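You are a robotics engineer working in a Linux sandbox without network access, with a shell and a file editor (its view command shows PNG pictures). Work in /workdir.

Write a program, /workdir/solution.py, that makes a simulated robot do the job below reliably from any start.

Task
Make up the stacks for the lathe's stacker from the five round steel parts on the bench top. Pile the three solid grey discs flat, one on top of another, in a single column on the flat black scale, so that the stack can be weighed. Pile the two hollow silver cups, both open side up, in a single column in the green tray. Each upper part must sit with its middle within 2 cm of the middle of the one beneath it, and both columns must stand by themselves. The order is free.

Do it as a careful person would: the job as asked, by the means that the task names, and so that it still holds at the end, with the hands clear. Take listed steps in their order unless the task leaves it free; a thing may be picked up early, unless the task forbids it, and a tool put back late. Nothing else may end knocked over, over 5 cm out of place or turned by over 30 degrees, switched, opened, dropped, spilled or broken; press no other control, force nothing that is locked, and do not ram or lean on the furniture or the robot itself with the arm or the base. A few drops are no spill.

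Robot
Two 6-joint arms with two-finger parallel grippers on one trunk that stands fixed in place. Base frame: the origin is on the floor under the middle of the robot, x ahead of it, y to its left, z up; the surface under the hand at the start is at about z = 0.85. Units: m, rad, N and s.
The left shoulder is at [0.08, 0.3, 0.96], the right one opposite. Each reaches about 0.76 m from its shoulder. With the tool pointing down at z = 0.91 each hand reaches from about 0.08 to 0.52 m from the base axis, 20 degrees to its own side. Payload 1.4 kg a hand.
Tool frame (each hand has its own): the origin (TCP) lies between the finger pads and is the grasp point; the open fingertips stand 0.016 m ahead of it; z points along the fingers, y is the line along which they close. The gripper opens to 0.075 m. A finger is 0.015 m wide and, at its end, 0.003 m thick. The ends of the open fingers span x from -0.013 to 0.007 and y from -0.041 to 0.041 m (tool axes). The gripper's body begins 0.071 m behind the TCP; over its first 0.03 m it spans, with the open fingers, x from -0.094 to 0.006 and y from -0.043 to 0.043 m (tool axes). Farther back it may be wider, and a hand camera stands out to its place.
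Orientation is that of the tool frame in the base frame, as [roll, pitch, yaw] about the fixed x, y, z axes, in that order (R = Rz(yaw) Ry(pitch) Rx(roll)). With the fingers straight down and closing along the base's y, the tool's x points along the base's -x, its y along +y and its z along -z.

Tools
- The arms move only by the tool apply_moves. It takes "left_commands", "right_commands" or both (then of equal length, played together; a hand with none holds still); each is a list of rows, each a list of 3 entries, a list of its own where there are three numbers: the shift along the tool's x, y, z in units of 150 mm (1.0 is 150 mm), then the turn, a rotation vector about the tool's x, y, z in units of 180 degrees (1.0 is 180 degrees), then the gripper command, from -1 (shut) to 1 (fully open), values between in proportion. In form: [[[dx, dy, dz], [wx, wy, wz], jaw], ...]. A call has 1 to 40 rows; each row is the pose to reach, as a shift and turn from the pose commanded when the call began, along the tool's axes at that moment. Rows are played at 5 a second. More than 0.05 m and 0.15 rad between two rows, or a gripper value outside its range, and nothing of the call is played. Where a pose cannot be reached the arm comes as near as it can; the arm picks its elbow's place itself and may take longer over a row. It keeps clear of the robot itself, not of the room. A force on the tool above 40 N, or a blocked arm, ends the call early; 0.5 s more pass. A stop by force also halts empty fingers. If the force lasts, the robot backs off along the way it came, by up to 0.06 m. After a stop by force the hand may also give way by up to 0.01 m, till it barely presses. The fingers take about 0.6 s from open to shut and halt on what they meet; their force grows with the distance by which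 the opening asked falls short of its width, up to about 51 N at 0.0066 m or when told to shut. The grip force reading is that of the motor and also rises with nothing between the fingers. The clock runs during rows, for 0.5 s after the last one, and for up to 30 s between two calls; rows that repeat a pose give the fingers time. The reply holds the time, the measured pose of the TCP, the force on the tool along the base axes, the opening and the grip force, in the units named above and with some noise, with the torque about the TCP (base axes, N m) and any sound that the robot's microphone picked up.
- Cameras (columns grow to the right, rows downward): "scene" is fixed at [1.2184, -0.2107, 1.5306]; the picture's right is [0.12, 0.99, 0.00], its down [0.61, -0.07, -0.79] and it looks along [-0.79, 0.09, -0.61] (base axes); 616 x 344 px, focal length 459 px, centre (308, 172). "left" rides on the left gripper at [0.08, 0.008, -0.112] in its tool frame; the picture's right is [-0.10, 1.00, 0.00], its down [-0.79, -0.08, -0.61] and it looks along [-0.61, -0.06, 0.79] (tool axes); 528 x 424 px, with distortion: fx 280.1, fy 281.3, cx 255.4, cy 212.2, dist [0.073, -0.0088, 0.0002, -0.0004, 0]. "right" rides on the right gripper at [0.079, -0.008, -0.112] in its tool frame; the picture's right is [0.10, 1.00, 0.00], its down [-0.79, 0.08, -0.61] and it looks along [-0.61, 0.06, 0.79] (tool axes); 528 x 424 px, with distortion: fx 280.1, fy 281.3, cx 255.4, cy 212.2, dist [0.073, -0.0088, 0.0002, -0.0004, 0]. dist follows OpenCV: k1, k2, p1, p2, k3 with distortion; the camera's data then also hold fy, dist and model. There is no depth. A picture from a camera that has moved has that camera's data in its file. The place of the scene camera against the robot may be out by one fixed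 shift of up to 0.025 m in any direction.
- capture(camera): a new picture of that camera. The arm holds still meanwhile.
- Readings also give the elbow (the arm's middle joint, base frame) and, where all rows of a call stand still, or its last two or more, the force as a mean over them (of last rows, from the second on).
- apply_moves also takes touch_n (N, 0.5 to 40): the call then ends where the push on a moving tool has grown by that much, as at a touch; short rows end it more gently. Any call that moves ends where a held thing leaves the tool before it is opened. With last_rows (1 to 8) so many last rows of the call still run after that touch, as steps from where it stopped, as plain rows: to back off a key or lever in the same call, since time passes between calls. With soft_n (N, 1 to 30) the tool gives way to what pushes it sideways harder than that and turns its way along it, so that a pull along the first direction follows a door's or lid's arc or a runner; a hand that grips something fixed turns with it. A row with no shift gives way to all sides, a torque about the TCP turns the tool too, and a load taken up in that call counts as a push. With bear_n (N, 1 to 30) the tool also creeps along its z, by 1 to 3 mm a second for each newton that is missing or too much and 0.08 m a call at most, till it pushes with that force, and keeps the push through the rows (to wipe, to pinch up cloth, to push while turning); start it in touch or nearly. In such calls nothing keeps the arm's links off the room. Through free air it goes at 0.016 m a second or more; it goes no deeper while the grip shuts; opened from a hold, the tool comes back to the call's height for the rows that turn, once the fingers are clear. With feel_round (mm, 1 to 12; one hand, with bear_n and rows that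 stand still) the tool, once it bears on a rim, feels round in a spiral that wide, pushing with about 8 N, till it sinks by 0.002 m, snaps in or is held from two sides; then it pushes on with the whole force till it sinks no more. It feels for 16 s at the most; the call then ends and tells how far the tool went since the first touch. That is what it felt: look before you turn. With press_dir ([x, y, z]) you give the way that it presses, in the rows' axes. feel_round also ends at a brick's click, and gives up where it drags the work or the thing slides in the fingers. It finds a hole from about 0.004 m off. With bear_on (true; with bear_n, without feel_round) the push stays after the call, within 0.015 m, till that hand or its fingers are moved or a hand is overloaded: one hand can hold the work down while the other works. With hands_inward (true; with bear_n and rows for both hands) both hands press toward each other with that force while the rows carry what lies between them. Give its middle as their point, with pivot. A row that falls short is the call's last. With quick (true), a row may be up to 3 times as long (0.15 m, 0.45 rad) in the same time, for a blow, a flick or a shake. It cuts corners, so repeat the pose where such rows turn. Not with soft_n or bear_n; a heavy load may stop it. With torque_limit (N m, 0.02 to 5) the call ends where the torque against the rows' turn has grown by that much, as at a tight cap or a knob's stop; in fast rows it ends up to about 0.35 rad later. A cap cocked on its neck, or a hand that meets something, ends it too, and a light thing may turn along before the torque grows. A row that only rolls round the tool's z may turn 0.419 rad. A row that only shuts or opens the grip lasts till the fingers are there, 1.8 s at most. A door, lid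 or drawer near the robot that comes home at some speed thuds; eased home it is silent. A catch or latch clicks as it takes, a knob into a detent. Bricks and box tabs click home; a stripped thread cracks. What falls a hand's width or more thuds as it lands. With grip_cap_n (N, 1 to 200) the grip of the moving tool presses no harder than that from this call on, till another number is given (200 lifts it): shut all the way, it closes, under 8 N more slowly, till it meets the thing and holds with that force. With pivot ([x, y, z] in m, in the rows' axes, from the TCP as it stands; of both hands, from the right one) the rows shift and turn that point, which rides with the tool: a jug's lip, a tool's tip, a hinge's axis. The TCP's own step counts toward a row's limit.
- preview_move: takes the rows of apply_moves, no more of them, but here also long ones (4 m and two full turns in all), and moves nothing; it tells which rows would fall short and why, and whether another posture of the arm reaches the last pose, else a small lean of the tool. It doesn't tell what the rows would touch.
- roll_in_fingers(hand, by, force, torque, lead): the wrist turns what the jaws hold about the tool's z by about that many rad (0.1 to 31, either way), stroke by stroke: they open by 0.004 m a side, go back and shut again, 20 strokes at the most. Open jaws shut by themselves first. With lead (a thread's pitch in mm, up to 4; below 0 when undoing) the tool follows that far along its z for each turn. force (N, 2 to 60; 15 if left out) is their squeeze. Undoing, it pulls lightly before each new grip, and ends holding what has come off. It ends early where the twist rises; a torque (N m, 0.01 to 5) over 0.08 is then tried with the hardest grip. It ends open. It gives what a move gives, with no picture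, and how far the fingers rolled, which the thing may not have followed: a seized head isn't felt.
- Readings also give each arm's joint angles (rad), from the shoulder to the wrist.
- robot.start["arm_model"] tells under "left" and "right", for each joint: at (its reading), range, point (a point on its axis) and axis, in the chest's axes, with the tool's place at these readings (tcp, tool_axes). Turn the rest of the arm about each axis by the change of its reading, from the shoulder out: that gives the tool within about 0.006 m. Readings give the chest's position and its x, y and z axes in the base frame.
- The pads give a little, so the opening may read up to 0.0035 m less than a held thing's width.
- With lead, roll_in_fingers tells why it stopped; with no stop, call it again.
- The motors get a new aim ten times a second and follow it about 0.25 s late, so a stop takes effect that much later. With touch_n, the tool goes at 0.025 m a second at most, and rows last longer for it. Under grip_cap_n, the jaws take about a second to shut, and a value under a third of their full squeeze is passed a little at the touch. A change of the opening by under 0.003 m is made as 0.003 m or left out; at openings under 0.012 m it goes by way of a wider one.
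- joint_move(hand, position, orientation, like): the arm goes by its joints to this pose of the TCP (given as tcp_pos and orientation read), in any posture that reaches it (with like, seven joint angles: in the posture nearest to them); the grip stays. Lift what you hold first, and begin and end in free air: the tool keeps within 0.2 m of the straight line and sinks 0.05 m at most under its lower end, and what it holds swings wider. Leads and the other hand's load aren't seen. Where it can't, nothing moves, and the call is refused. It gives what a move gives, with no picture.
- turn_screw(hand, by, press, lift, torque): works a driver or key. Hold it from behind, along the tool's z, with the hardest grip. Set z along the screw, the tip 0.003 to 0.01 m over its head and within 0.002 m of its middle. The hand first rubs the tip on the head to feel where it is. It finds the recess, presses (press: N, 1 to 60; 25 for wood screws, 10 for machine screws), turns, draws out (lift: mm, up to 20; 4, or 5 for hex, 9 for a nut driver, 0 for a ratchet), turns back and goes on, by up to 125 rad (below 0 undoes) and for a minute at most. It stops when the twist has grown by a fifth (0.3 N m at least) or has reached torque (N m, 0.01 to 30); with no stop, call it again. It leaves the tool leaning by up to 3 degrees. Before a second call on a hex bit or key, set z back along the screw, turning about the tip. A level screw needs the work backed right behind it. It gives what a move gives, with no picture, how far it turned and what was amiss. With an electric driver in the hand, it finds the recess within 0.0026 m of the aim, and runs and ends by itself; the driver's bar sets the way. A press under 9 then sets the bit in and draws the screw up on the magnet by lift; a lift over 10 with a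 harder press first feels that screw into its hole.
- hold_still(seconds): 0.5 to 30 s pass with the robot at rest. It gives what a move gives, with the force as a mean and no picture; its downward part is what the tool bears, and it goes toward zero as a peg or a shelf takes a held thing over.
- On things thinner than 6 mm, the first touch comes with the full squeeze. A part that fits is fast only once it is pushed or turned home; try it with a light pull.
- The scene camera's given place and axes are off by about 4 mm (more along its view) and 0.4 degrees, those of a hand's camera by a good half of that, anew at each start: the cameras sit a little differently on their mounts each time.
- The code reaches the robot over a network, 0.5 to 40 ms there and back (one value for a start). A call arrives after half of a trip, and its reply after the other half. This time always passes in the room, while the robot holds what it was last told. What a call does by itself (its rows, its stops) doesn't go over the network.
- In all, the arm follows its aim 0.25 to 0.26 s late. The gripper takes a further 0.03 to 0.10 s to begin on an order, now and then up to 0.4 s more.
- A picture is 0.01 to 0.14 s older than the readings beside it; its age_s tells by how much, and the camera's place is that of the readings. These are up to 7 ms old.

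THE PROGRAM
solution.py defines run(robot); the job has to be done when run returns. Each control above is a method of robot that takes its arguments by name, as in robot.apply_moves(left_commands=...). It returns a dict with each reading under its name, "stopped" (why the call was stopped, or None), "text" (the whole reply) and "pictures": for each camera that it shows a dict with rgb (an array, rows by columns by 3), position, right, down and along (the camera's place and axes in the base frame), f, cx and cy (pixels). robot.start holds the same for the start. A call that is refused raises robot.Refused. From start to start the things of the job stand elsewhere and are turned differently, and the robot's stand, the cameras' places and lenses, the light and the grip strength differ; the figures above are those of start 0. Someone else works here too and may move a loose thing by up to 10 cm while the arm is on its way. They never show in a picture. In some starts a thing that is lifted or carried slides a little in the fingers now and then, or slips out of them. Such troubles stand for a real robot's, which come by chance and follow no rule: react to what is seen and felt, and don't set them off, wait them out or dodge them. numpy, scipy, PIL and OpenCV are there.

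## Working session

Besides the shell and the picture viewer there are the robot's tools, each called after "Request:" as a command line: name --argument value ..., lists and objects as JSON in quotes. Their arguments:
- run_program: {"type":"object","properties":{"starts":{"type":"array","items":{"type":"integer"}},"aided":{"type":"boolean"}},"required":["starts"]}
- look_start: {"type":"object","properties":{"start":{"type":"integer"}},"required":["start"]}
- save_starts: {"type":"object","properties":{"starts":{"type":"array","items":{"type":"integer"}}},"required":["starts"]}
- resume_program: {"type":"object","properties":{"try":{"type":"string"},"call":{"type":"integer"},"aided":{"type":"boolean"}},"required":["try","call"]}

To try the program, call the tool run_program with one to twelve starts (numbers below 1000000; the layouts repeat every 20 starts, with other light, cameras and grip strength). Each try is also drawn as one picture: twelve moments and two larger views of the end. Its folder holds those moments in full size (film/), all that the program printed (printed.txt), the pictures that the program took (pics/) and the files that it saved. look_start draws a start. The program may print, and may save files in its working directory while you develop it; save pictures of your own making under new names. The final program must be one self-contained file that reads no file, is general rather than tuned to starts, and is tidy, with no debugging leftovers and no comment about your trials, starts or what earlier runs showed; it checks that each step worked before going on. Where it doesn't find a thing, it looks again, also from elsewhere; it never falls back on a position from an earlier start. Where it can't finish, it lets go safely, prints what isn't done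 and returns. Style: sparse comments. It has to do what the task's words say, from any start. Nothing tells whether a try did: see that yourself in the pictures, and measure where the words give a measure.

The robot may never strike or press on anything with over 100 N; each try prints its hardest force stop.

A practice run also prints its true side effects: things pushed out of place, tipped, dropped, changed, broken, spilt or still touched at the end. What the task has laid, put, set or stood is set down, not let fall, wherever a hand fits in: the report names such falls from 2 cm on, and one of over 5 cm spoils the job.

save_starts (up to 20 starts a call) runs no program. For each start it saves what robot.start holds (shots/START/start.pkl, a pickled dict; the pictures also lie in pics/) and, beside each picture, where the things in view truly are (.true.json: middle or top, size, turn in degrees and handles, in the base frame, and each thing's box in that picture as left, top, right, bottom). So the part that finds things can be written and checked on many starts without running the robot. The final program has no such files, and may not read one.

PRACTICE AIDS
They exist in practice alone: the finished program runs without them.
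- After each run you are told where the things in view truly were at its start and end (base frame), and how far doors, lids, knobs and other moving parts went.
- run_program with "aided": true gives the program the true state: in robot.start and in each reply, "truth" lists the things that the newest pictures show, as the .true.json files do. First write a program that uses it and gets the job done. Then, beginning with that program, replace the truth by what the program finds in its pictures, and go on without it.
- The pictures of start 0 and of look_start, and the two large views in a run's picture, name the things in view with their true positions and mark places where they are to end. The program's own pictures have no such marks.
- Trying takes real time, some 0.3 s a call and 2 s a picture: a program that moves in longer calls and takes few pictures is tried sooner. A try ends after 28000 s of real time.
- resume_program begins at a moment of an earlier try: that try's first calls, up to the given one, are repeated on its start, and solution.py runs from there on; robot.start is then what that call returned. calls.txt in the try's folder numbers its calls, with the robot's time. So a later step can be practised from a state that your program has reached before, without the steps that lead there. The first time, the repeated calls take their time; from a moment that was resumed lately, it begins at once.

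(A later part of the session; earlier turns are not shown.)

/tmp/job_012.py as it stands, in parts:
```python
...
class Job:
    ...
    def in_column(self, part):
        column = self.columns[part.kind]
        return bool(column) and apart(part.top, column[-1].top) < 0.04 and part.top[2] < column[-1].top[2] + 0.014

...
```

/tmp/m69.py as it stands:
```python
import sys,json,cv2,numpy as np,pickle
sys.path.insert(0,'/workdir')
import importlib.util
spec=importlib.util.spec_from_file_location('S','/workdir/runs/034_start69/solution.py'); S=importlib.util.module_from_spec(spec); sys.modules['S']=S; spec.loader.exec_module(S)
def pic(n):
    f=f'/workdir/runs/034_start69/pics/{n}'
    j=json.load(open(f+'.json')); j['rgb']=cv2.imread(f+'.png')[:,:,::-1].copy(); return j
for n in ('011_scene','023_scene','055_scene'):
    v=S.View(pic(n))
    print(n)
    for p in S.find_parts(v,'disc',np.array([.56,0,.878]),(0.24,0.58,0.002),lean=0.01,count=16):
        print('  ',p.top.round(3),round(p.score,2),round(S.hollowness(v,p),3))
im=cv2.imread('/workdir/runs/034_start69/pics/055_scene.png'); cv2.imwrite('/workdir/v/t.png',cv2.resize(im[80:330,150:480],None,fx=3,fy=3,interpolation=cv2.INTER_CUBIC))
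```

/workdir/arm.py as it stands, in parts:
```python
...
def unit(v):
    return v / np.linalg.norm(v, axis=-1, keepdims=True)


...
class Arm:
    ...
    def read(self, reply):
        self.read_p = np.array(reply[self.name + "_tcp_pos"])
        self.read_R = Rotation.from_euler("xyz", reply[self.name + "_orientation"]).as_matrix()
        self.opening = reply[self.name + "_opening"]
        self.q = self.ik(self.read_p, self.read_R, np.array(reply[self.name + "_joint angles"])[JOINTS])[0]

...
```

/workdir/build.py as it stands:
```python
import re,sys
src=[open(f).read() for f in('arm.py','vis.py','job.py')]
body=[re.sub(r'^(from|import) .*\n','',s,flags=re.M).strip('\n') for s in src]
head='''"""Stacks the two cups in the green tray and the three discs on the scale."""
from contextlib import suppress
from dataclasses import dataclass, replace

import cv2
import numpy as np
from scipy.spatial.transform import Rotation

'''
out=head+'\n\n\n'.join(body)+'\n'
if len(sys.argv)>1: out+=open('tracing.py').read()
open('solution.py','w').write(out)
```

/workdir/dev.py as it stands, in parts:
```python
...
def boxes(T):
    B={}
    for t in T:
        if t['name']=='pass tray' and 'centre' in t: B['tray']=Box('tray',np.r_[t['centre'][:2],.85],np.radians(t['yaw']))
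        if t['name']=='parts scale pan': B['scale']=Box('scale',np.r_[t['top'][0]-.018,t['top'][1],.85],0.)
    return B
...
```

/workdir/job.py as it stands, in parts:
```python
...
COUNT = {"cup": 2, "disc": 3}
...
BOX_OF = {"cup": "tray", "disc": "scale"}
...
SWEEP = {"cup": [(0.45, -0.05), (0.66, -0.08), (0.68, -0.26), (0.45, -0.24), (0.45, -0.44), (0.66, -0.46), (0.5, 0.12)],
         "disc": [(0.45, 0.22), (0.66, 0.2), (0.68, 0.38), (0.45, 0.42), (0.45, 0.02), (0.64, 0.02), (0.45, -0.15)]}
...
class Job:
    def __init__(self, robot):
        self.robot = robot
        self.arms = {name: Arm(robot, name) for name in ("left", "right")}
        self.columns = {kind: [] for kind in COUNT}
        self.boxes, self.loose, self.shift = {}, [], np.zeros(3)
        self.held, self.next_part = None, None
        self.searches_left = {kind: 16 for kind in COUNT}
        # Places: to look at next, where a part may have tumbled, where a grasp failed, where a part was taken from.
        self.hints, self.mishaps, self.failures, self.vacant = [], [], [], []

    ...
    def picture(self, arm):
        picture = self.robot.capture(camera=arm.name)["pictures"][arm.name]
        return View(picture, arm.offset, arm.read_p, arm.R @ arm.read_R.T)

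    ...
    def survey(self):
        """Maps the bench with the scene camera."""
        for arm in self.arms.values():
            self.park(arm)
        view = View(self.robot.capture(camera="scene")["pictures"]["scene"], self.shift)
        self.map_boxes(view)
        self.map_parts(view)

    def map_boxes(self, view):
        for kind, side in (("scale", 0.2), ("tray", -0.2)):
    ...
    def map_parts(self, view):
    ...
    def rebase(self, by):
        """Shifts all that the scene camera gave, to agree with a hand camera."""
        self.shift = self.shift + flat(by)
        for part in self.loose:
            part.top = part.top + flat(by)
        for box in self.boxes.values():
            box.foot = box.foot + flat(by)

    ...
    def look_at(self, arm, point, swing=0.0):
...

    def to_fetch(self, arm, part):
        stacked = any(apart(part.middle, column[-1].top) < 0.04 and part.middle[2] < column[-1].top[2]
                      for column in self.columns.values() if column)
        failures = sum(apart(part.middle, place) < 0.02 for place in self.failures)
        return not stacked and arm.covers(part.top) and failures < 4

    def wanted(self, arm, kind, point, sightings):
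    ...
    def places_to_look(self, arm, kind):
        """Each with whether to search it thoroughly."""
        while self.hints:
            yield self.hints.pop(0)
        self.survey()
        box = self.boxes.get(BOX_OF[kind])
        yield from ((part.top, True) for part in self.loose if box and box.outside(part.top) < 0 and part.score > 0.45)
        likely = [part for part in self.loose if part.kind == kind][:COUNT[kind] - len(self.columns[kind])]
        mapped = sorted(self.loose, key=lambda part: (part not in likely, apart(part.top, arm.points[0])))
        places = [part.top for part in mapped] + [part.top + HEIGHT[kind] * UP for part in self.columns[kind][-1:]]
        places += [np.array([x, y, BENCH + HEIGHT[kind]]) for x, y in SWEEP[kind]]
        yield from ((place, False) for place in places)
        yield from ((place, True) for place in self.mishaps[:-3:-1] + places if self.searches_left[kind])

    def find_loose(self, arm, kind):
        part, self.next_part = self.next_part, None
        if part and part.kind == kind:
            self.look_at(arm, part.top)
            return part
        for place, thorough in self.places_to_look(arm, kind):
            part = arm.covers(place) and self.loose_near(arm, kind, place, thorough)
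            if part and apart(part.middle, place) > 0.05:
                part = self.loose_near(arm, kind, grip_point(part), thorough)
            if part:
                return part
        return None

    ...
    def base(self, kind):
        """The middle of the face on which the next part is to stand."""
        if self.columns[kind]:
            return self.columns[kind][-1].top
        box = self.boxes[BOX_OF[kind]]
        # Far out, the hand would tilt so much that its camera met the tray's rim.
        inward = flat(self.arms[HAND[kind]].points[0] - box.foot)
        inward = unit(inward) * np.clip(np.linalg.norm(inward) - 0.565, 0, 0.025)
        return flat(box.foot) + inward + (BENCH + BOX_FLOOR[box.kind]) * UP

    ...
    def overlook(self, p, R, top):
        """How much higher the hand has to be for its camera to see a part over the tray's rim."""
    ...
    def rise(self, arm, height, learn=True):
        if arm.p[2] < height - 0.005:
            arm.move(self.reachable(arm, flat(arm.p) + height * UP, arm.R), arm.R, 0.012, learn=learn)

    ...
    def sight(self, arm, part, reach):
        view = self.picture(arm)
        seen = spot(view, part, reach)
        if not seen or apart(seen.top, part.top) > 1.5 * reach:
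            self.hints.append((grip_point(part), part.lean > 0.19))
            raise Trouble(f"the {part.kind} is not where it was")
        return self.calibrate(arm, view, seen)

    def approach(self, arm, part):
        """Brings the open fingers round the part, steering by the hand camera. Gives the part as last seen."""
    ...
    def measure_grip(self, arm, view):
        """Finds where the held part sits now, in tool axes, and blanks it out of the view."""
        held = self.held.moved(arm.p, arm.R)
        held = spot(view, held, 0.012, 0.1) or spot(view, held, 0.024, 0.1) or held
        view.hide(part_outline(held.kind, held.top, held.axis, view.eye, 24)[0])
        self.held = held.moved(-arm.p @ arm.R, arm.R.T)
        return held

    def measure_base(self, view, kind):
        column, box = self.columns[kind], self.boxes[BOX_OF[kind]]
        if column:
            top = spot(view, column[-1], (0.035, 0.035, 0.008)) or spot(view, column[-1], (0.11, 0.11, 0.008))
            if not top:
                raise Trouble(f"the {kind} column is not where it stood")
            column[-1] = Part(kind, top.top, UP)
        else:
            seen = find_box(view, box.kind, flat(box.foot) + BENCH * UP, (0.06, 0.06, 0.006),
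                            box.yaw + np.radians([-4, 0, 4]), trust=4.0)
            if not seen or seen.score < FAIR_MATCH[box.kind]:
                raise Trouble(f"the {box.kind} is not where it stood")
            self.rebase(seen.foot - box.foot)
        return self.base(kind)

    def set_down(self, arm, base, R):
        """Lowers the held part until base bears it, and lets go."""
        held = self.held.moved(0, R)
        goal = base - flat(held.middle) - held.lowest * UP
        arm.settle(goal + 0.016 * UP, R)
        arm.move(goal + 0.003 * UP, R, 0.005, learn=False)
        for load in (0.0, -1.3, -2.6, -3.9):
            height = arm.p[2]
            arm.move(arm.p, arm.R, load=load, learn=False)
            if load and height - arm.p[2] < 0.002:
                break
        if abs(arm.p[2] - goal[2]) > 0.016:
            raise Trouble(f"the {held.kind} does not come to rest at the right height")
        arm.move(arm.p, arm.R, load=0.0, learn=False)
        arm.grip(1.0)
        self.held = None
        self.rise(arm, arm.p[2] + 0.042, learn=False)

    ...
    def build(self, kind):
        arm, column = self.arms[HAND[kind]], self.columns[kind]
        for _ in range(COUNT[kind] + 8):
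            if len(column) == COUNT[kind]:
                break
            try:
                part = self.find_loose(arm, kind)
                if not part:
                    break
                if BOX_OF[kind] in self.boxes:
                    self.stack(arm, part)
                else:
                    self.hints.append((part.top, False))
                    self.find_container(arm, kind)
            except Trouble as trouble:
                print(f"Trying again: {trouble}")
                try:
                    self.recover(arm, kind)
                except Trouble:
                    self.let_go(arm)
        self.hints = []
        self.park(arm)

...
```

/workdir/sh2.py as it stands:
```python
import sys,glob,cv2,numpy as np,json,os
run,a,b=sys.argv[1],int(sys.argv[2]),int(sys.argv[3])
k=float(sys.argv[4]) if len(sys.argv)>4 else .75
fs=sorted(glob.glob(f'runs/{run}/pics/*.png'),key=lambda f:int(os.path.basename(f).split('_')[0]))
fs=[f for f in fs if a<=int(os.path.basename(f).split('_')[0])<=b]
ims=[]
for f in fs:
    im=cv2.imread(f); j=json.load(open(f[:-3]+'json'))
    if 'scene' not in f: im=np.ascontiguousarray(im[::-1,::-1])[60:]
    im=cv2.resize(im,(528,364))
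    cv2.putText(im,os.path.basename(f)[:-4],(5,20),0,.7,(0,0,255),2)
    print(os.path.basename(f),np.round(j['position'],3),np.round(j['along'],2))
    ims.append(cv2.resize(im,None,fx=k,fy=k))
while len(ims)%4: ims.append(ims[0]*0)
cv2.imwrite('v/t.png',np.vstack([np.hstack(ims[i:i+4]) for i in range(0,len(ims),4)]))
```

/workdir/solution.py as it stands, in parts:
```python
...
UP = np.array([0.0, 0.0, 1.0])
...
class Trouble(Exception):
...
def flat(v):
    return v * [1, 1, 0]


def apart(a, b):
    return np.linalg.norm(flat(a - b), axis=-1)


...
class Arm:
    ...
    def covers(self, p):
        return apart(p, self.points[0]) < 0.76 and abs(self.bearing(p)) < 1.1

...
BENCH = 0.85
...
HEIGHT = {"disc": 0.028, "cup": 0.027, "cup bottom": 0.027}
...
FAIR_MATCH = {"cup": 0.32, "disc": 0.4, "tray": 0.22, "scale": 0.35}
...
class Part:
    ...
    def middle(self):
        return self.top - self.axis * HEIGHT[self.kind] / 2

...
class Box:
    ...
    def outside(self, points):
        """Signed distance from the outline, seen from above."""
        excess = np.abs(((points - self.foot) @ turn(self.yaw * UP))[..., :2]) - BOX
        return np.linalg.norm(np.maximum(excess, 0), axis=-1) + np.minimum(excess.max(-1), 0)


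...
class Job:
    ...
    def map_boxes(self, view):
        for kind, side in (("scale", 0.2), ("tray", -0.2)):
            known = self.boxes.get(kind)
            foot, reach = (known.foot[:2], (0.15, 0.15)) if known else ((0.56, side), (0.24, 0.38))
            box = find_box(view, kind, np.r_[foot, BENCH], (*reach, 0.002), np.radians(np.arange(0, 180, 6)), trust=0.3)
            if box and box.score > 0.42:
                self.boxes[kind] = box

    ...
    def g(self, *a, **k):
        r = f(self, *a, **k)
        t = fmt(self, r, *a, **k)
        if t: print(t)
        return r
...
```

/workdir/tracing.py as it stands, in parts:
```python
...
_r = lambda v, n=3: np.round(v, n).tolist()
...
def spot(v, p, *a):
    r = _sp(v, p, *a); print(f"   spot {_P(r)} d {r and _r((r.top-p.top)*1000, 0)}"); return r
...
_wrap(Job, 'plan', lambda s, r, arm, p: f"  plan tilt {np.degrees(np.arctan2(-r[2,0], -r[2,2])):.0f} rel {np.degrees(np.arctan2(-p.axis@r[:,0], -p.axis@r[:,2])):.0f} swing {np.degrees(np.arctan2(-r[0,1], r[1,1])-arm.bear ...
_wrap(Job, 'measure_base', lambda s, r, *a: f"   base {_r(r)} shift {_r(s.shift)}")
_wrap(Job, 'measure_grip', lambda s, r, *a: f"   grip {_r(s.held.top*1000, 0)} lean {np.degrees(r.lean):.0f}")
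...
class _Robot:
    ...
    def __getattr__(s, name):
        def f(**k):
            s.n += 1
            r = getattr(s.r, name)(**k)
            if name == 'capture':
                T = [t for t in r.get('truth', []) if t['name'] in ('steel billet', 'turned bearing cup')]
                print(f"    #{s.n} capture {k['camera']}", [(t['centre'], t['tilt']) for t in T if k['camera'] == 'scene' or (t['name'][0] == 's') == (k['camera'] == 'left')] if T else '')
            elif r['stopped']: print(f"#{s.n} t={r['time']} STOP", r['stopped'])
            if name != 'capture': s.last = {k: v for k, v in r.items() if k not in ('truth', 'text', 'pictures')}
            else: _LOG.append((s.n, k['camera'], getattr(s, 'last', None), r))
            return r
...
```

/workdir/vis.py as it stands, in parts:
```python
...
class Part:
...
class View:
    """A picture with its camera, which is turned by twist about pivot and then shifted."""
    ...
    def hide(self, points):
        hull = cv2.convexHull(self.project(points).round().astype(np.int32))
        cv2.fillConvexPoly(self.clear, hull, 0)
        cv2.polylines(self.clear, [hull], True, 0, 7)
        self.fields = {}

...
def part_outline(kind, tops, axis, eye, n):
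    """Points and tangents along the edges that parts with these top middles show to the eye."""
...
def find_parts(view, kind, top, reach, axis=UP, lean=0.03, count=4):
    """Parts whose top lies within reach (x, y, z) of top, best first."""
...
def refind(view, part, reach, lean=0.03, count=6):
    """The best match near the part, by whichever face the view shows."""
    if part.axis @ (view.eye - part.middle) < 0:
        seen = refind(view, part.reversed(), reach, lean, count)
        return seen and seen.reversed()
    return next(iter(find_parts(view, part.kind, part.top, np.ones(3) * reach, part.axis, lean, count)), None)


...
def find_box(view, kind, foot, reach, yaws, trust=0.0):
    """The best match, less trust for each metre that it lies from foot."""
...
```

```bash
cd /workdir && head -60 runs/035_start69/trace.txt | grep -v "mv " | cut -c1-260; cat > /tmp/m69b.py <<'EOF'
exec(open('/tmp/m69.py').read().split('for n in')[0])
for n in ('049_right','063_right','068_right','072_right','074_right','076_right'):
    v=S.View(pic(n))
    p=S.refind(v,S.Part('cup',np.array([.592,-.412,.881]),S.UP),0.04,0.06,10)
    print(n,p.top.round(3),round(p.score,2),np.degrees(p.lean).round(1))
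    print('    ',[(q.top.round(3).tolist(),round(q.score,2)) for q in S.find_parts(v,'cup',np.array([.592,-.412,.908]),(0.11,0.11,0.03),S.UP,0.06,10)][:3])
EOF
python /tmp/m69b.py; python sh2.py 034_start67 85 150 >/dev/null
```

```text
    #9 capture scene [([0.415, 0.273, 0.864], 0), ([0.548, 0.273, 0.864], 0), ([0.506, 0.39, 0.864], 0), ([0.473, -0.126, 0.863], 0), ([0.627, -0.052, 0.863], 0)]
 survey [('cup', [0.48, -0.15], 0.54), ('disc', [0.42, 0.25], 0.52), ('disc', [0.51, 0.36], 0.5), ('disc', [0.55, 0.25], 0.45)] [('scale', [0.534, 0.1], 0.73), ('tray', [0.601, -0.42], 0.68)]
    #11 capture right [([0.473, -0.126, 0.863], 0), ([0.627, -0.052, 0.863], 0)]
  near [0.481, -0.146, 0.878] (False,): cup [0.471, -0.129, 0.877] tilt 0 s0.46
  plan tilt 26 rel 26 swing 0 clear 0.015 twist [2.8, 1.4, -0.7] dz 0.000 fr [0.9, 0.9, 0.9, 0.9, 0.9, 1.0]
    #13 capture right [([0.473, -0.126, 0.863], 0), ([0.627, -0.052, 0.863], 0)]
   spot cup [0.474, -0.124, 0.878] tilt 1 s0.52 d [3.0, 5.0, 1.0]
    #15 capture right [([0.473, -0.126, 0.863], 0), ([0.627, -0.052, 0.863], 0)]
   spot cup [0.472, -0.123, 0.879] tilt 1 s0.56 d [-2.0, -0.0, 2.0]
  carried to [0.591, -0.403, 0.854] tilt 26 swing 0 lean 0
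    #20 capture right [([0.59, -0.4, 0.943], 0), ([0.627, -0.052, 0.863], 0)]
   spot cup [0.59, -0.405, 0.958] tilt 2 s0.61 d [0.0, -1.0, -1.0]
   grip [-1.0, -1.0, -4.0] lean 2
   box tray ([0.592, -0.416, 0.853], 0.43)
   base [0.592, -0.416, 0.854] shift [-0.009, 0.004, 0.0]
    #29 capture right [([0.592, -0.411, 0.867], 0), ([0.627, -0.052, 0.863], 0)]
   spot cup [0.591, -0.417, 0.883] tilt 1 s0.69 d [-1.0, -1.0, 2.0]
   spot cup [0.591, -0.417, 0.882] tilt 1 s0.69 d [-1.0, -1.0, 1.0]
STACKED cup [0.591, -0.417, 0.882] tilt 0 s0.00
    #33 capture scene [([0.415, 0.273, 0.864], 0), ([0.548, 0.273, 0.864], 0), ([0.506, 0.39, 0.864], 0), ([0.592, -0.411, 0.867], 0), ([0.627, -0.052, 0.863], 0)]
 survey [('disc', [0.41, 0.25], 0.51), ('disc', [0.51, 0.37], 0.5), ('disc', [0.55, 0.25], 0.46)] [('scale', [0.526, 0.104], 0.72), ('tray', [0.592, -0.416], 0.67)]
    #35 capture right [([0.592, -0.411, 0.867], 0), ([0.627, -0.052, 0.863], 0)]
  near [0.415, 0.249, 0.878] (False,): None
    #37 capture right [([0.592, -0.411, 0.867], 0), ([0.627, -0.052, 0.863], 0)]
  near [0.546, 0.249, 0.878] (False,): None
    #39 capture right [([0.592, -0.411, 0.867], 0), ([0.627, -0.052, 0.863], 0)]
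  near [0.591, -0.417, 0.909] (False,): None
    #41 capture right [([0.592, -0.411, 0.867], 0), ([0.627, -0.052, 0.863], 0)]
  near [0.45, -0.05, 0.877] (False,): None
    #43 capture right [([0.592, -0.411, 0.867], 0), ([0.627, -0.052, 0.863], 0)]
  near [0.66, -0.08, 0.877] (False,): cup [0.625, -0.058, 0.877] tilt 0 s0.42
  plan tilt 42 rel 42 swing 0 clear 0.015 twist [2.1, 2.6, -1.5] dz -0.003 fr [0.8, 1.2, 0.7, 0.6, 0.5, 0.9]
    #45 capture right [([0.592, -0.411, 0.867], 0), ([0.627, -0.052, 0.863], 0)]
049_right [ 0.583 -0.417  0.885] 0.68 2.5
     [([0.583, -0.417, 0.885], 0.68), ([0.652, -0.312, 0.908], 0.35)]
063_right [ 0.586 -0.418  0.885] 0.63 2.1
     [([0.582, -0.417, 0.889], 0.63), ([0.679, -0.304, 0.885], 0.34), ([0.56, -0.508, 0.91], 0.31)]
068_right [ 0.583 -0.417  0.886] 0.66 1.9
     [([0.584, -0.417, 0.885], 0.66), ([0.666, -0.304, 0.9], 0.33), ([0.543, -0.408, 0.917], 0.31)]
072_right [ 0.584 -0.415  0.885] 0.66 2.6
     [([0.584, -0.415, 0.885], 0.66)]
074_right [ 0.583 -0.415  0.885] 0.69 2.6
     [([0.584, -0.415, 0.885], 0.69)]
076_right [ 0.582 -0.416  0.885] 0.6 2.0
     [([0.582, -0.416, 0.885], 0.6)]
```

View /workdir/v/t.png

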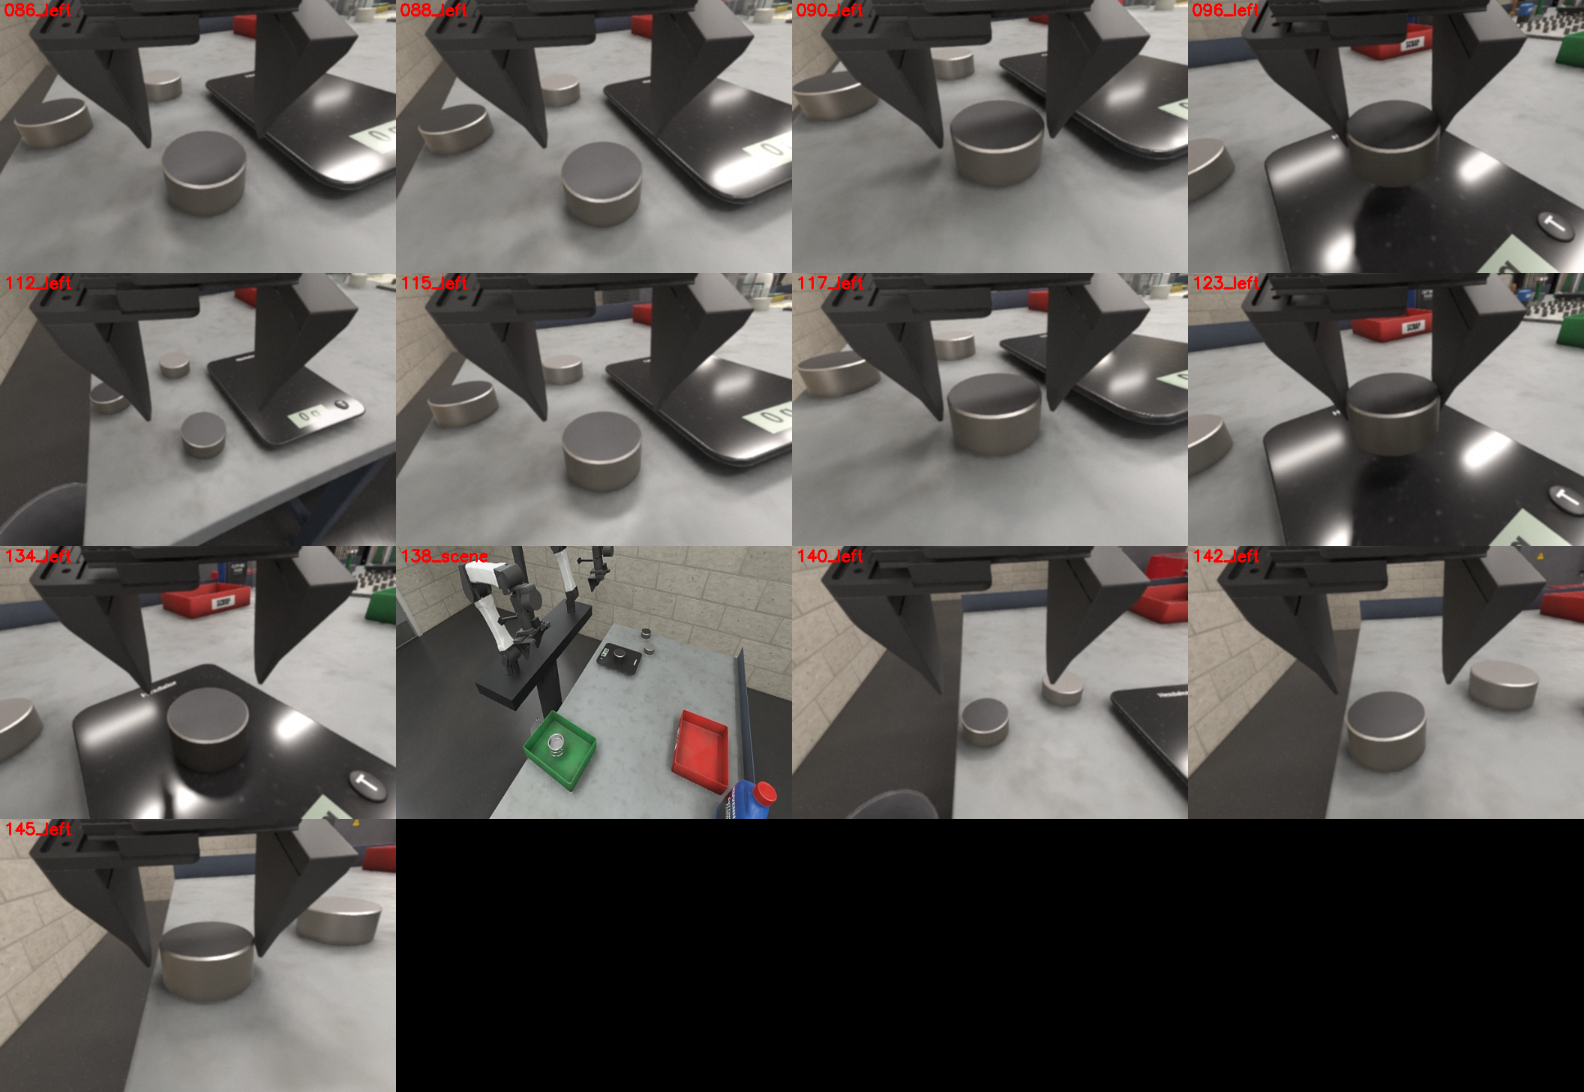

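```bash
cd /workdir && cat > /tmp/m67.py <<'EOF'
exec(open('/tmp/m69.py').read().split('for n in')[0].replace("pics/{n}","../034_start67/pics/{n}"))
for n in ('096_left','123_left'):
    p=pic(n); v=S.View(p)
    d=np.array(p['along']); r=np.array(p['right']); dn=np.array(p['down'])
    guess=v.eye+0.138*S.unit(d+0.0*dn)
    h=S.refind(v,S.Part('disc',guess,S.UP),0.02,0.1); print(h.top.round(3),h.score)
    v.hide(S.part_outline('disc',h.top,h.axis,v.eye,24)[0])
    for dx in (0,.01,-.01):
      for dz in (0,.005,-.005):
        b=S.find_box(v,'scale',np.array([.53+dx,.02,.85+dz]),(0.06,0.06,0.006),np.radians([-4,0,4]),trust=4.0)
        print(n,dx,dz,b and (b.foot.round(3),round(b.score,2)))
EOF
python /tmp/m67.py; grep -h "box scale" runs/*/trace.txt | sed 's/.*], //; s/)//' | sort -n | uniq -c | head -20;  grep -h "box tray" runs/*/trace.txt | sed 's/.*], //; s/)//' | sort -n | uniq -c | head -20
```

```text
[0.527 0.011 0.948] 0.5522162607801715
096_left 0 0 (array([ 0.582, -0.004,  0.852]), 0.36)
096_left 0 0.005 (array([ 0.582, -0.004,  0.853]), 0.37)
096_left 0 -0.005 (array([ 0.582, -0.004,  0.852]), 0.35)
096_left 0.01 0 (array([ 0.582, -0.004,  0.852]), 0.36)
096_left 0.01 0.005 (array([ 0.582, -0.004,  0.853]), 0.37)
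096_left 0.01 -0.005 (array([ 0.582, -0.004,  0.852]), 0.35)
096_left -0.01 0 (array([ 0.582, -0.004,  0.852]), 0.36)
096_left -0.01 0.005 (array([ 0.582, -0.004,  0.853]), 0.37)
096_left -0.01 -0.005 (array([ 0.582, -0.004,  0.852]), 0.35)
[0.527 0.013 0.947] 0.5591062596705585
123_left 0 0 (array([ 0.58 , -0.002,  0.855]), 0.34)
123_left 0 0.005 (array([ 0.579, -0.002,  0.856]), 0.34)
123_left 0 -0.005 (array([ 0.58 , -0.003,  0.855]), 0.35)
123_left 0.01 0 (array([ 0.58 , -0.002,  0.855]), 0.34)
123_left 0.01 0.005 (array([ 0.579, -0.002,  0.856]), 0.34)
123_left 0.01 -0.005 (array([ 0.54 , -0.001,  0.841]), 0.17)
123_left -0.01 0 (array([ 0.58 , -0.002,  0.855]), 0.33)
123_left -0.01 0.005 (array([ 0.579, -0.002,  0.856]), 0.34)
123_left -0.01 -0.005 (array([ 0.54 , -0.001,  0.841]), 0.17)
      1 0.38
      1 0.4
      1 0.42
      2 0.43
      2 0.45
      1 0.46
      1 0.47
      1 0.48
      3 0.5
      1 0.51
      1 0.52
      1 0.53
      4 0.54
      7 0.55
      9 0.56
      8 0.57
      4 0.58
      1 0.59
      3 0.6
      2 0.61
      3    box tray None
      1 0.13
      1 0.16
      2 0.21
      1 0.22
      2 0.24
      3 0.26
      1 0.27
      2 0.28
      1 0.29
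      2 0.3
      1 0.31
      2 0.33
      1 0.35
      1 0.37
      2 0.38
      1 0.4
      2 0.41
      4 0.42
      3 0.43
```

```bash
cd /workdir && cat > /tmp/maps.py <<'EOF'
import sys,json,cv2,numpy as np,glob,pickle,importlib.util
spec=importlib.util.spec_from_file_location('S','/workdir/runs/034_start69/solution.py'); S=importlib.util.module_from_spec(spec); sys.modules['S']=S; spec.loader.exec_module(S)
for d in sorted(glob.glob('/workdir/shots/*'),key=lambda s:int(s.split('/')[-1])):
    f=glob.glob(d+'/pics/*scene.png')
    if not f: continue
    f=f[0]; j=json.load(open(f[:-3]+'json')); j['rgb']=cv2.imread(f)[:,:,::-1].copy()
    T=json.load(open(f[:-3]+'true.json')); T=T if isinstance(T,list) else T.get('things',T)
    P=[np.array(t['centre']) for t in T if t['name'] in('steel billet','turned bearing cup')]
    v=S.View(j); job=S.Job.__new__(S.Job); job.boxes={}; job.map_boxes(v)
    good,bad=[],[]
    for p in S.find_parts(v,'disc',np.array([.56,0,.878]),(0.24,0.58,0.002),lean=0.01,count=16):
        if all(abs(b.outside(p.top))>0.022 for b in job.boxes.values()):
            (good if min(S.apart(p.top,q) for q in P)<0.045 else bad).append((round(p.score,2),p.top[:2].round(2).tolist()))
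    print(d.split('/')[-1],len(P),[g[0] for g in good],bad[:2],flush=True)
EOF
ls shots | wc -l; timeout 300 python /tmp/maps.py
```

```text
19
0 5 [0.72, 0.69, 0.6, 0.6, 0.46] [(0.24, [0.34, -0.15]), (0.23, [0.65, -0.32])]
2 5 [0.57, 0.5, 0.5, 0.47, 0.41, 0.22] [(0.24, [0.38, -0.14]), (0.22, [0.72, -0.35])]
3 5 [0.65, 0.57, 0.54, 0.53, 0.46] [(0.34, [0.44, 0.13]), (0.3, [0.61, 0.08])]
4 5 [0.65, 0.65, 0.64, 0.57, 0.54] [(0.27, [0.38, 0.16]), (0.23, [0.49, 0.48])]
5 5 [0.69, 0.66, 0.64, 0.58, 0.43] [(0.32, [0.63, -0.05]), (0.25, [0.4, 0.04])]
6 5 [0.61, 0.58, 0.58, 0.52, 0.41, 0.17] [(0.33, [0.64, 0.11]), (0.32, [0.64, 0.0])]
7 5 [0.75, 0.68, 0.67, 0.58, 0.57] [(0.35, [0.31, -0.33]), (0.27, [0.45, -0.05])]
8 5 [0.68, 0.62, 0.57, 0.54, 0.38] [(0.31, [0.37, -0.48]), (0.25, [0.4, -0.04])]
9 5 [0.55, 0.47, 0.47, 0.44, 0.44] [(0.25, [0.38, -0.27]), (0.23, [0.39, -0.01])]
10 5 [0.62, 0.51, 0.42, 0.33, 0.2] [(0.37, [0.43, 0.4]), (0.37, [0.43, -0.12])]
11 5 [0.7, 0.68, 0.68, 0.61, 0.56] [(0.3, [0.65, 0.46]), (0.26, [0.38, 0.18])]
12 5 [0.64, 0.62, 0.57, 0.5, 0.37] [(0.23, [0.34, -0.3]), (0.22, [0.36, -0.16])]
13 5 [0.66, 0.63, 0.59, 0.53, 0.48] [(0.35, [0.36, 0.17]), (0.33, [0.61, 0.58])]
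14 5 [0.64, 0.62, 0.61, 0.59, 0.56] [(0.3, [0.61, 0.2]), (0.29, [0.46, -0.24])]
15 5 [0.62, 0.56, 0.48, 0.4, 0.37] [(0.25, [0.33, 0.33]), (0.24, [0.32, -0.09])]
16 5 [0.68, 0.51, 0.47, 0.44, 0.29, 0.23] [(0.33, [0.4, 0.28]), (0.31, [0.46, 0.52])]
17 5 [0.69, 0.62, 0.62, 0.6, 0.55] [(0.43, [0.47, -0.57]), (0.37, [0.51, 0.47])]
18 5 [0.71, 0.47, 0.42, 0.38] [(0.28, [0.46, 0.52]), (0.26, [0.38, 0.52])]
19 5 [0.68, 0.61, 0.57, 0.45, 0.45] [(0.23, [0.35, -0.35]), (0.23, [0.45, -0.04])]
```

```bash
cd /workdir && cp job.py /tmp/job_034.py && python - <<'EOF'
s=open('job.py').read()
def rep(a,b):
    global s
    assert s.count(a)==1,(s.count(a),a)
    s=s.replace(a,b)
rep('''        self.held, self.next_part = None, None
        self.searches_left = {kind: 16 for kind in COUNT}
''','''        self.held, self.next_part, self.map_in_doubt = None, None, False
        self.searches_left, self.grasps_left = dict.fromkeys(COUNT, 16), dict.fromkeys(COUNT, 15)
''')
rep('''        self.map_boxes(view)
        self.map_parts(view)
''','''        self.map_boxes(view)
        self.map_parts(view)
        self.map_in_doubt = False
''')
rep('''    def to_fetch(self, arm, part):
        stacked = any(apart(part.middle, column[-1].top) < 0.04 and part.middle[2] < column[-1].top[2]
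                      for column in self.columns.values() if column)
        failures = sum(apart(part.middle, place) < 0.02 for place in self.failures)
        return not stacked and arm.covers(part.top) and failures < 4
''','''    def in_column(self, part):
        """Whether this is a stacked part, and not one that has come to lie on top of a column."""
        return any(apart(part.middle, column[-1].top) < 0.04 and part.middle[2] < column[-1].top[2]
                   for column in self.columns.values() if column)

    def to_fetch(self, arm, part):
        failures = sum(apart(part.middle, place) < 0.02 for place in self.failures)
        return not self.in_column(part) and arm.covers(part.top) and failures < 4
''')
rep('''        places = [part.top for part in mapped] + [part.top + HEIGHT[kind] * UP for part in self.columns[kind][-1:]]
        places += [np.array([x, y, BENCH + HEIGHT[kind]]) for x, y in SWEEP[kind]]
''','''        places = [part.top for part in mapped] + [np.array([x, y, BENCH + HEIGHT[kind]]) for x, y in SWEEP[kind]]
        places += [part.top + HEIGHT[kind] * UP for part in self.columns[kind][-1:]]
''')
rep('''    def find_loose(self, arm, kind):
''','''    def find_loose(self, arm, kind):
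        if self.map_in_doubt:
            self.survey()
''')
rep('''            raise Trouble(f"the {part.kind} is not where it was")
''','''            raise Trouble(f"the {part.kind} is not where it was")
        if self.in_column(seen):
            raise Trouble(f"the {part.kind} belongs to the column")
''')
a=s.index('    def measure_base('); b=s.index('    def set_down(')
s=s[:a]+'''    def measure_base(self, view, kind):
        """Corrects the place of the column's top, or of the empty scale or tray. Tells whether it was seen."""
        column, box = self.columns[kind], self.boxes[BOX_OF[kind]]
        if column:
            top = spot(view, column[-1], (0.035, 0.035, 0.008)) or spot(view, column[-1], (0.11, 0.11, 0.008))
            if top:
                column[-1] = Part(kind, top.top, UP)
            return bool(top)
        seen = find_box(view, box.kind, flat(box.foot) + BENCH * UP, (0.06, 0.06, 0.006),
                        box.yaw + np.radians([-4, 0, 4]), trust=4.0)
        if not seen or seen.score < FAIR_MATCH[box.kind]:
            return False
        self.rebase(seen.foot - box.foot)
        return True

    def measure(self, arm, kind):
        """The held part and its base, from one picture; if need be, from higher up."""
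        over_rim = self.overlook(arm.p, arm.R, self.base(kind)) if self.columns[kind] else 0.0
        for higher in (over_rim, 0.05):
            self.rise(arm, arm.p[2] + higher)
            view = self.picture(arm)
            held = self.measure_grip(arm, view)
            if self.measure_base(view, kind):
                return held, self.base(kind)
        self.map_in_doubt = True
        raise Trouble(f"the {'column' if self.columns[kind] else BOX_OF[kind]} is not where it stood")

'''+s[b:]
rep('''            if self.columns[kind]:
                self.rise(arm, arm.p[2] + self.overlook(arm.p, R, base))
            view = self.picture(arm)
            held = self.measure_grip(arm, view)
            base = self.measure_base(view, kind)
''','''            held, base = self.measure(arm, kind)
''')
rep('''        for _ in range(COUNT[kind] + 8):
            if len(column) == COUNT[kind]:
                break
            try:
''','''        while len(column) < COUNT[kind] and self.grasps_left[kind]:
            self.grasps_left[kind] -= 1
            try:
''')
open('job.py','w').write(s)
t=open('tracing.py').read()
t=t.replace('''f"   base {_r(r)} shift {_r(s.shift)}")''','''f"   base {r} {_r(s.base(a[1]))} shift {_r(s.shift)}")''')
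open('tracing.py','w').write(t)
EOF
python build.py dev; sed -i 's/            s.n += 1/            s.n += 1\n            if s.n > 175: raise RuntimeError("cut")/' solution.py
cat >> solution.py <<'EOF'

_once = {'col': 1, 'base': 3}
_fl = Job.find_loose
def _find_loose(s, arm, kind):
    if kind == 'cup' and s.columns['cup'] and _once['col']:
        _once['col'] = 0
        top = s.columns['cup'][-1].top + 0.027 * UP
        s.look_at(arm, top)
        return Part('cup', top, UP)
    return _fl(s, arm, kind)
Job.find_loose = _find_loose
_mb = Job.measure_base
def _measure_base(s, view, kind):
    if kind == 'disc' and _once['base']:
        _once['base'] -= 1
        return False
    return _mb(s, view, kind)
Job.measure_base = _measure_base
EOF
```

```text
(no output)
```

Request:
run_program --starts '[69]' --aided true

```text
start 69: the program ran to its end; ended at 323 s after 175 calls; force stops 0; side effects: none; picture: runs/036_start69/film.png
truly, at the start (base frame, m): steel billet middle [0.415, 0.273, 0.864], turned 142.0 degrees; parts scale pan top [0.548, 0.12, 0.868], turned -90.0 degrees; steel billet middle [0.548, 0.273, 0.864], turned 42.0 degrees; steel billet middle [0.506, 0.39, 0.864], turned 106.0 degrees; turned bearing cup middle [0.473, -0.126, 0.863], turned 180.0 degrees; pass tray top [0.596, -0.407, 0.854], turned 32.0 degrees; turned bearing cup middle [0.627, -0.052, 0.863], turned 53.0 degrees; pass tray middle [0.596, -0.407, 0.877], turned 32.0 degrees; left bench drawer middle [0.582, -0.424, 0.713], slid to 0.0 (shut 0.0, open 0.38); parts scale middle [0.53, 0.12, 0.859], turned -90.0 degrees
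truly, at the end (base frame, m): steel billet middle [0.528, 0.119, 0.882], turned 127.0 degrees; parts scale pan top [0.548, 0.12, 0.868], turned -90.0 degrees; steel billet middle [0.524, 0.119, 0.91], turned 72.0 degrees; steel billet middle [0.519, 0.121, 0.938], turned 26.0 degrees; turned bearing cup middle [0.589, -0.41, 0.867], turned 129.0 degrees; pass tray top [0.596, -0.407, 0.854], turned 32.0 degrees; turned bearing cup middle [0.586, -0.411, 0.894], turned 17.0 degrees; parts scale tare button middle [0.444, 0.065, 0.869], slid to -0.0 (shut 0.0, open 0.002); parts scale middle [0.53, 0.12, 0.859], turned -90.0 degrees; pass tray middle [0.596, -0.407, 0.877], turned 32.0 degrees
truly, parts that move: left bench drawer slides from 0 (shut) to 380 (open) mm: 0 at the start, 0 to 0 on the way, 0 at the end; parts scale tare button slides from 0 (shut) to 2 (open) mm: -0 at the start, -0 to -0 on the way, -0 at the end
Trying again: the cup is not where it was
Trying again: the cup belongs to the column
Trying again: the scale is not where it stood
Traceback (most recent call last):
RuntimeError: cut
```

```bash
cd /workdir && grep -v "mv \|capture" runs/036_start69/trace.txt | cut -c1-200 | head -120; python build.py
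```

```text
 survey [('cup', [0.48, -0.15], 0.54), ('disc', [0.42, 0.25], 0.52), ('disc', [0.51, 0.36], 0.5), ('disc', [0.55, 0.25], 0.45)] [('scale', [0.534, 0.1], 0.73), ('tray', [0.601, -0.42], 0.68)]
  near [0.481, -0.146, 0.878] (False,): cup [0.474, -0.128, 0.877] tilt 0 s0.47
  plan tilt 30 rel 30 swing 0 clear 0.015 twist [2.8, 0.6, -0.7] dz 0.000 fr [0.9, 1.0, 1.0, 1.0, 1.0, 1.2]
   spot None d None
Trying again: the cup is not where it was
  near [0.474, -0.128, 0.874] (np.False_,): cup [0.471, -0.072, 0.877] tilt 0 s0.41
  near [0.471, -0.072, 0.874] (np.False_,): cup [0.48, -0.055, 0.877] tilt 0 s0.40
  plan tilt 22 rel 22 swing 15 clear 0.015 twist [3.7, 5.2, -1.0] dz 0.000 fr [0.8, 0.9, 0.7, 0.7, 0.8, 0.8]
   spot cup [0.491, -0.044, 0.878] tilt 2 s0.40 d [11.0, 11.0, 1.0]
   spot cup [0.49, -0.043, 0.878] tilt 2 s0.52 d [-1.0, -0.0, 1.0]
   spot cup [0.49, -0.041, 0.877] tilt 1 s0.57 d [1.0, 1.0, -0.0]
  carried to [0.593, -0.402, 0.854] tilt 22 swing 0 lean 0
   spot cup [0.581, -0.402, 0.957] tilt 1 s0.64 d [-3.0, -1.0, 1.0]
   grip [-1.0, -2.0, -4.0] lean 1
   box tray ([0.591, -0.415, 0.852], 0.4)
   base True [0.591, -0.415, 0.854] shift [-0.01, 0.005, 0.0]
   spot cup [0.588, -0.415, 0.882] tilt 0 s0.68 d [-3.0, 0.0, 1.0]
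   spot cup [0.588, -0.415, 0.882] tilt 0 s0.68 d [-3.0, 0.0, 1.0]
STACKED cup [0.588, -0.415, 0.882] tilt 0 s0.00
  plan tilt 30 rel 30 swing 0 clear 0.039 twist [1.1, 2.7, -0.4] dz -0.002 fr [0.9, 1.0, 0.8, 0.7, 1.1, 1.1]
   spot cup [0.587, -0.415, 0.883] tilt 0 s0.65 d [-1.0, 1.0, -26.0]
Trying again: the cup belongs to the column
 survey [('disc', [0.41, 0.25], 0.51), ('disc', [0.5, 0.37], 0.5), ('disc', [0.54, 0.25], 0.46)] [('scale', [0.524, 0.105], 0.72), ('tray', [0.591, -0.415], 0.67)]
  near [0.414, 0.25, 0.878] (False,): None
  near [0.545, 0.25, 0.878] (False,): None
  near [0.45, -0.05, 0.877] (False,): None
  near [0.66, -0.08, 0.877] (False,): cup [0.624, -0.058, 0.877] tilt 0 s0.40
  plan tilt 42 rel 42 swing 0 clear 0.015 twist [2.1, 2.7, -1.5] dz -0.002 fr [1.0, 1.0, 0.6, 0.7, 0.9, 1.0]
   spot cup [0.626, -0.05, 0.88] tilt 1 s0.52 d [1.0, 8.0, 3.0]
   spot cup [0.626, -0.05, 0.877] tilt 1 s0.54 d [-0.0, -1.0, 0.0]
  carried to [0.588, -0.415, 0.882] tilt 41 swing 0 lean 0
   spot cup [0.587, -0.417, 0.952] tilt 2 s0.51 d [-0.0, -1.0, -0.0]
   grip [-6.0, -1.0, -6.0] lean 2
   spot cup [0.587, -0.415, 0.883] tilt 1 s0.67 d [-1.0, -0.0, 1.0]
   base True [0.587, -0.415, 0.883] shift [-0.01, 0.005, 0.0]
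   spot cup [0.585, -0.416, 0.909] tilt 1 s0.72 d [-2.0, -0.0, -0.0]
   spot cup [0.585, -0.416, 0.909] tilt 1 s0.72 d [-2.0, -0.0, -0.0]
STACKED cup [0.585, -0.416, 0.909] tilt 0 s0.00
 survey [('disc', [0.41, 0.25], 0.52), ('disc', [0.5, 0.37], 0.49), ('disc', [0.54, 0.25], 0.46)] [('scale', [0.524, 0.106], 0.71), ('tray', [0.591, -0.415], 0.67)]
  near [0.414, 0.25, 0.878] (False,): disc [0.411, 0.27, 0.878] tilt 0 s0.69
  plan tilt 22 rel 22 swing 0 clear 0.016 twist [-1.7, 4.1, 0.4] dz 0.000 fr [0.8, 0.9, 1.0, 1.0, 1.0, 0.7]
   spot disc [0.415, 0.271, 0.882] tilt 2 s0.76 d [5.0, 1.0, 4.0]
   spot disc [0.416, 0.273, 0.879] tilt 0 s0.72 d [-0.0, 0.0, 1.0]
  carried to [0.522, 0.126, 0.868] tilt 22 swing 0 lean 0
   spot disc [0.522, 0.125, 0.935] tilt 1 s0.64 d [0.0, -0.0, 0.0]
   grip [-2.0, -0.0, -5.0] lean 1
   spot disc [0.522, 0.126, 0.984] tilt 1 s0.61 d [0.0, 0.0, -0.0]
   grip [-2.0, 0.0, -4.0] lean 1
Trying again: the scale is not where it stood
  carried to [0.416, 0.273, 0.85] tilt 22 swing 0 lean 0
 survey [('disc', [0.41, 0.27], 0.52), ('disc', [0.5, 0.39], 0.5), ('disc', [0.54, 0.27], 0.46)] [('scale', [0.522, 0.126], 0.72), ('tray', [0.588, -0.395], 0.67)]
  near [0.416, 0.273, 0.878] (True,): disc [0.408, 0.274, 0.878] tilt 0 s0.69
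  plan tilt 22 rel 22 swing 0 clear 0.016 twist [-2.8, 4.1, 0.9] dz -0.005 fr [0.7, 1.1, 1.1, 0.8, 0.9, 0.5]
   spot disc [0.413, 0.272, 0.877] tilt 1 s0.75 d [6.0, -2.0, -1.0]
   spot disc [0.414, 0.272, 0.879] tilt 1 s0.73 d [-0.0, 0.0, 1.0]
  carried to [0.52, 0.128, 0.868] tilt 22 swing 0 lean 0
   spot disc [0.521, 0.129, 0.934] tilt 1 s0.64 d [0.0, 0.0, 0.0]
   grip [-2.0, 0.0, -5.0] lean 1
   spot disc [0.52, 0.128, 0.978] tilt 1 s0.65 d [0.0, -0.0, -6.0]
   grip [-0.0, 0.0, 1.0] lean 1
   box scale ([0.529, 0.116, 0.851], 0.6)
   base True [0.529, 0.116, 0.868] shift [-0.005, 0.015, 0.0]
   spot disc [0.528, 0.117, 0.897] tilt 0 s0.69 d [-2.0, 1.0, 1.0]
   spot disc [0.528, 0.117, 0.897] tilt 0 s0.70 d [-2.0, 1.0, 1.0]
STACKED disc [0.528, 0.117, 0.897] tilt 0 s0.00
 survey [('disc', [0.51, 0.38], 0.49), ('disc', [0.55, 0.26], 0.46)] [('scale', [0.529, 0.116], 0.72), ('tray', [0.596, -0.406], 0.67)]
  near [0.509, 0.376, 0.878] (False,): disc [0.504, 0.397, 0.878] tilt 0 s0.70
  plan tilt 22 rel 22 swing 0 clear 0.016 twist [-3.1, 3.3, 1.0] dz -0.005 fr [0.6, 1.1, 1.2, 1.3, 1.0, 0.8]
   spot disc [0.507, 0.396, 0.88] tilt 0 s0.73 d [3.0, -1.0, 2.0]
   spot disc [0.508, 0.393, 0.878] tilt 0 s0.66 d [1.0, -2.0, -0.0]
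  carried to [0.528, 0.117, 0.897] tilt 23 swing 0 lean 0
   spot disc [0.528, 0.115, 0.961] tilt 0 s0.68 d [0.0, 0.0, 0.0]
   grip [1.0, 0.0, -4.0] lean 0
   spot disc [0.527, 0.115, 0.899] tilt 1 s0.70 d [-0.0, -2.0, 2.0]
   base True [0.527, 0.115, 0.899] shift [-0.01, 0.036, 0.0]
   spot disc [0.524, 0.116, 0.924] tilt 0 s0.68 d [-4.0, 1.0, -3.0]
   spot disc [0.524, 0.116, 0.924] tilt 0 s0.68 d [-4.0, 1.0, -3.0]
STACKED disc [0.524, 0.116, 0.924] tilt 0 s0.00
 survey [('disc', [0.54, 0.28], 0.43)] [('scale', [0.524, 0.136], 0.73), ('tray', [0.591, -0.384], 0.67)]
  near [0.545, 0.282, 0.878] (False,): disc [0.542, 0.276, 0.878] tilt 0 s0.59
  plan tilt 26 rel 26 swing 0 clear 0.016 twist [-3.0, 4.0, 0.9] dz -0.006 fr [0.7, 1.2, 0.9, 1.0, 0.9, 0.8]
   spot disc [0.549, 0.273, 0.878] tilt 1 s0.53 d [6.0, -3.0, 0.0]
   spot disc [0.548, 0.273, 0.879] tilt 1 s0.65 d [0.0, 0.0, 1.0]
  carried to [0.524, 0.116, 0.924] tilt 27 swing 0 lean 0
   spot disc [0.525, 0.116, 0.985] tilt 1 s0.72 d [1.0, -1.0, -2.0]
   grip [-1.0, -0.0, 1.0] lean 1
   spot disc [0.523, 0.116, 0.926] tilt 0 s0.66 d [-1.0, -0.0, 2.0]
   base True [0.523, 0.116, 0.926] shift [-0.012, 0.03, 0.0]
   spot disc [0.518, 0.118, 0.951] tilt 1 s0.59 d [-4.0, 2.0, -3.0]
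   spot disc [0.518, 0.117, 0.951] tilt 1 s0.59 d [-4.0, 2.0, -3.0]
STACKED disc [0.518, 0.117, 0.951] tilt 0 s0.00
Traceback (most recent call last):
  File "solution.py", line 1156, in run
    with contextlib.redirect_stdout(out): _run(_Robot(robot))
                                          ~~~~^^^^^^^^^^^^^^^
  File "solution.py", line 1096, in run
    job.work()
    ~~~~~~~~^^
  File "solution.py", line 1083, in work
    self.build(kind)
    ~~~~~~~~~~^^^^^^
  File "solution.py", line 1063, in build
    self.park(arm)
    ~~~~~~~~~^^^^^
  File "solution.py", line 822, in park
    arm.jump(home, hand_axes(0, 0.25))
    ~~~~~~~~^^^^^^^^^^^^^^^^^^^^^^^^^^
  File "solution.py", line 199, in jump
    self.call(self.robot.joint_move, hand=self.name, position=p.tolist(), orientation=angles.tolist(),
    ~~~~~~~~~^^^^^^^^^^^^^^^^^^^^^^^^^^^^^^^^^^^^^^^^^^^^^^^^^^^^^^^^^^^^^^^^^^^^^^^^^^^^^^^^^^^^^^^^^
  File "solution.py", line 81, in call
    reply = control(**arguments)
  File "solution.py", line 1142, in f
    if s.n > 175: raise RuntimeError("cut")
                  ^^^^^^^^^^^^^^^^^^^^^^^^^
RuntimeError: cut
```

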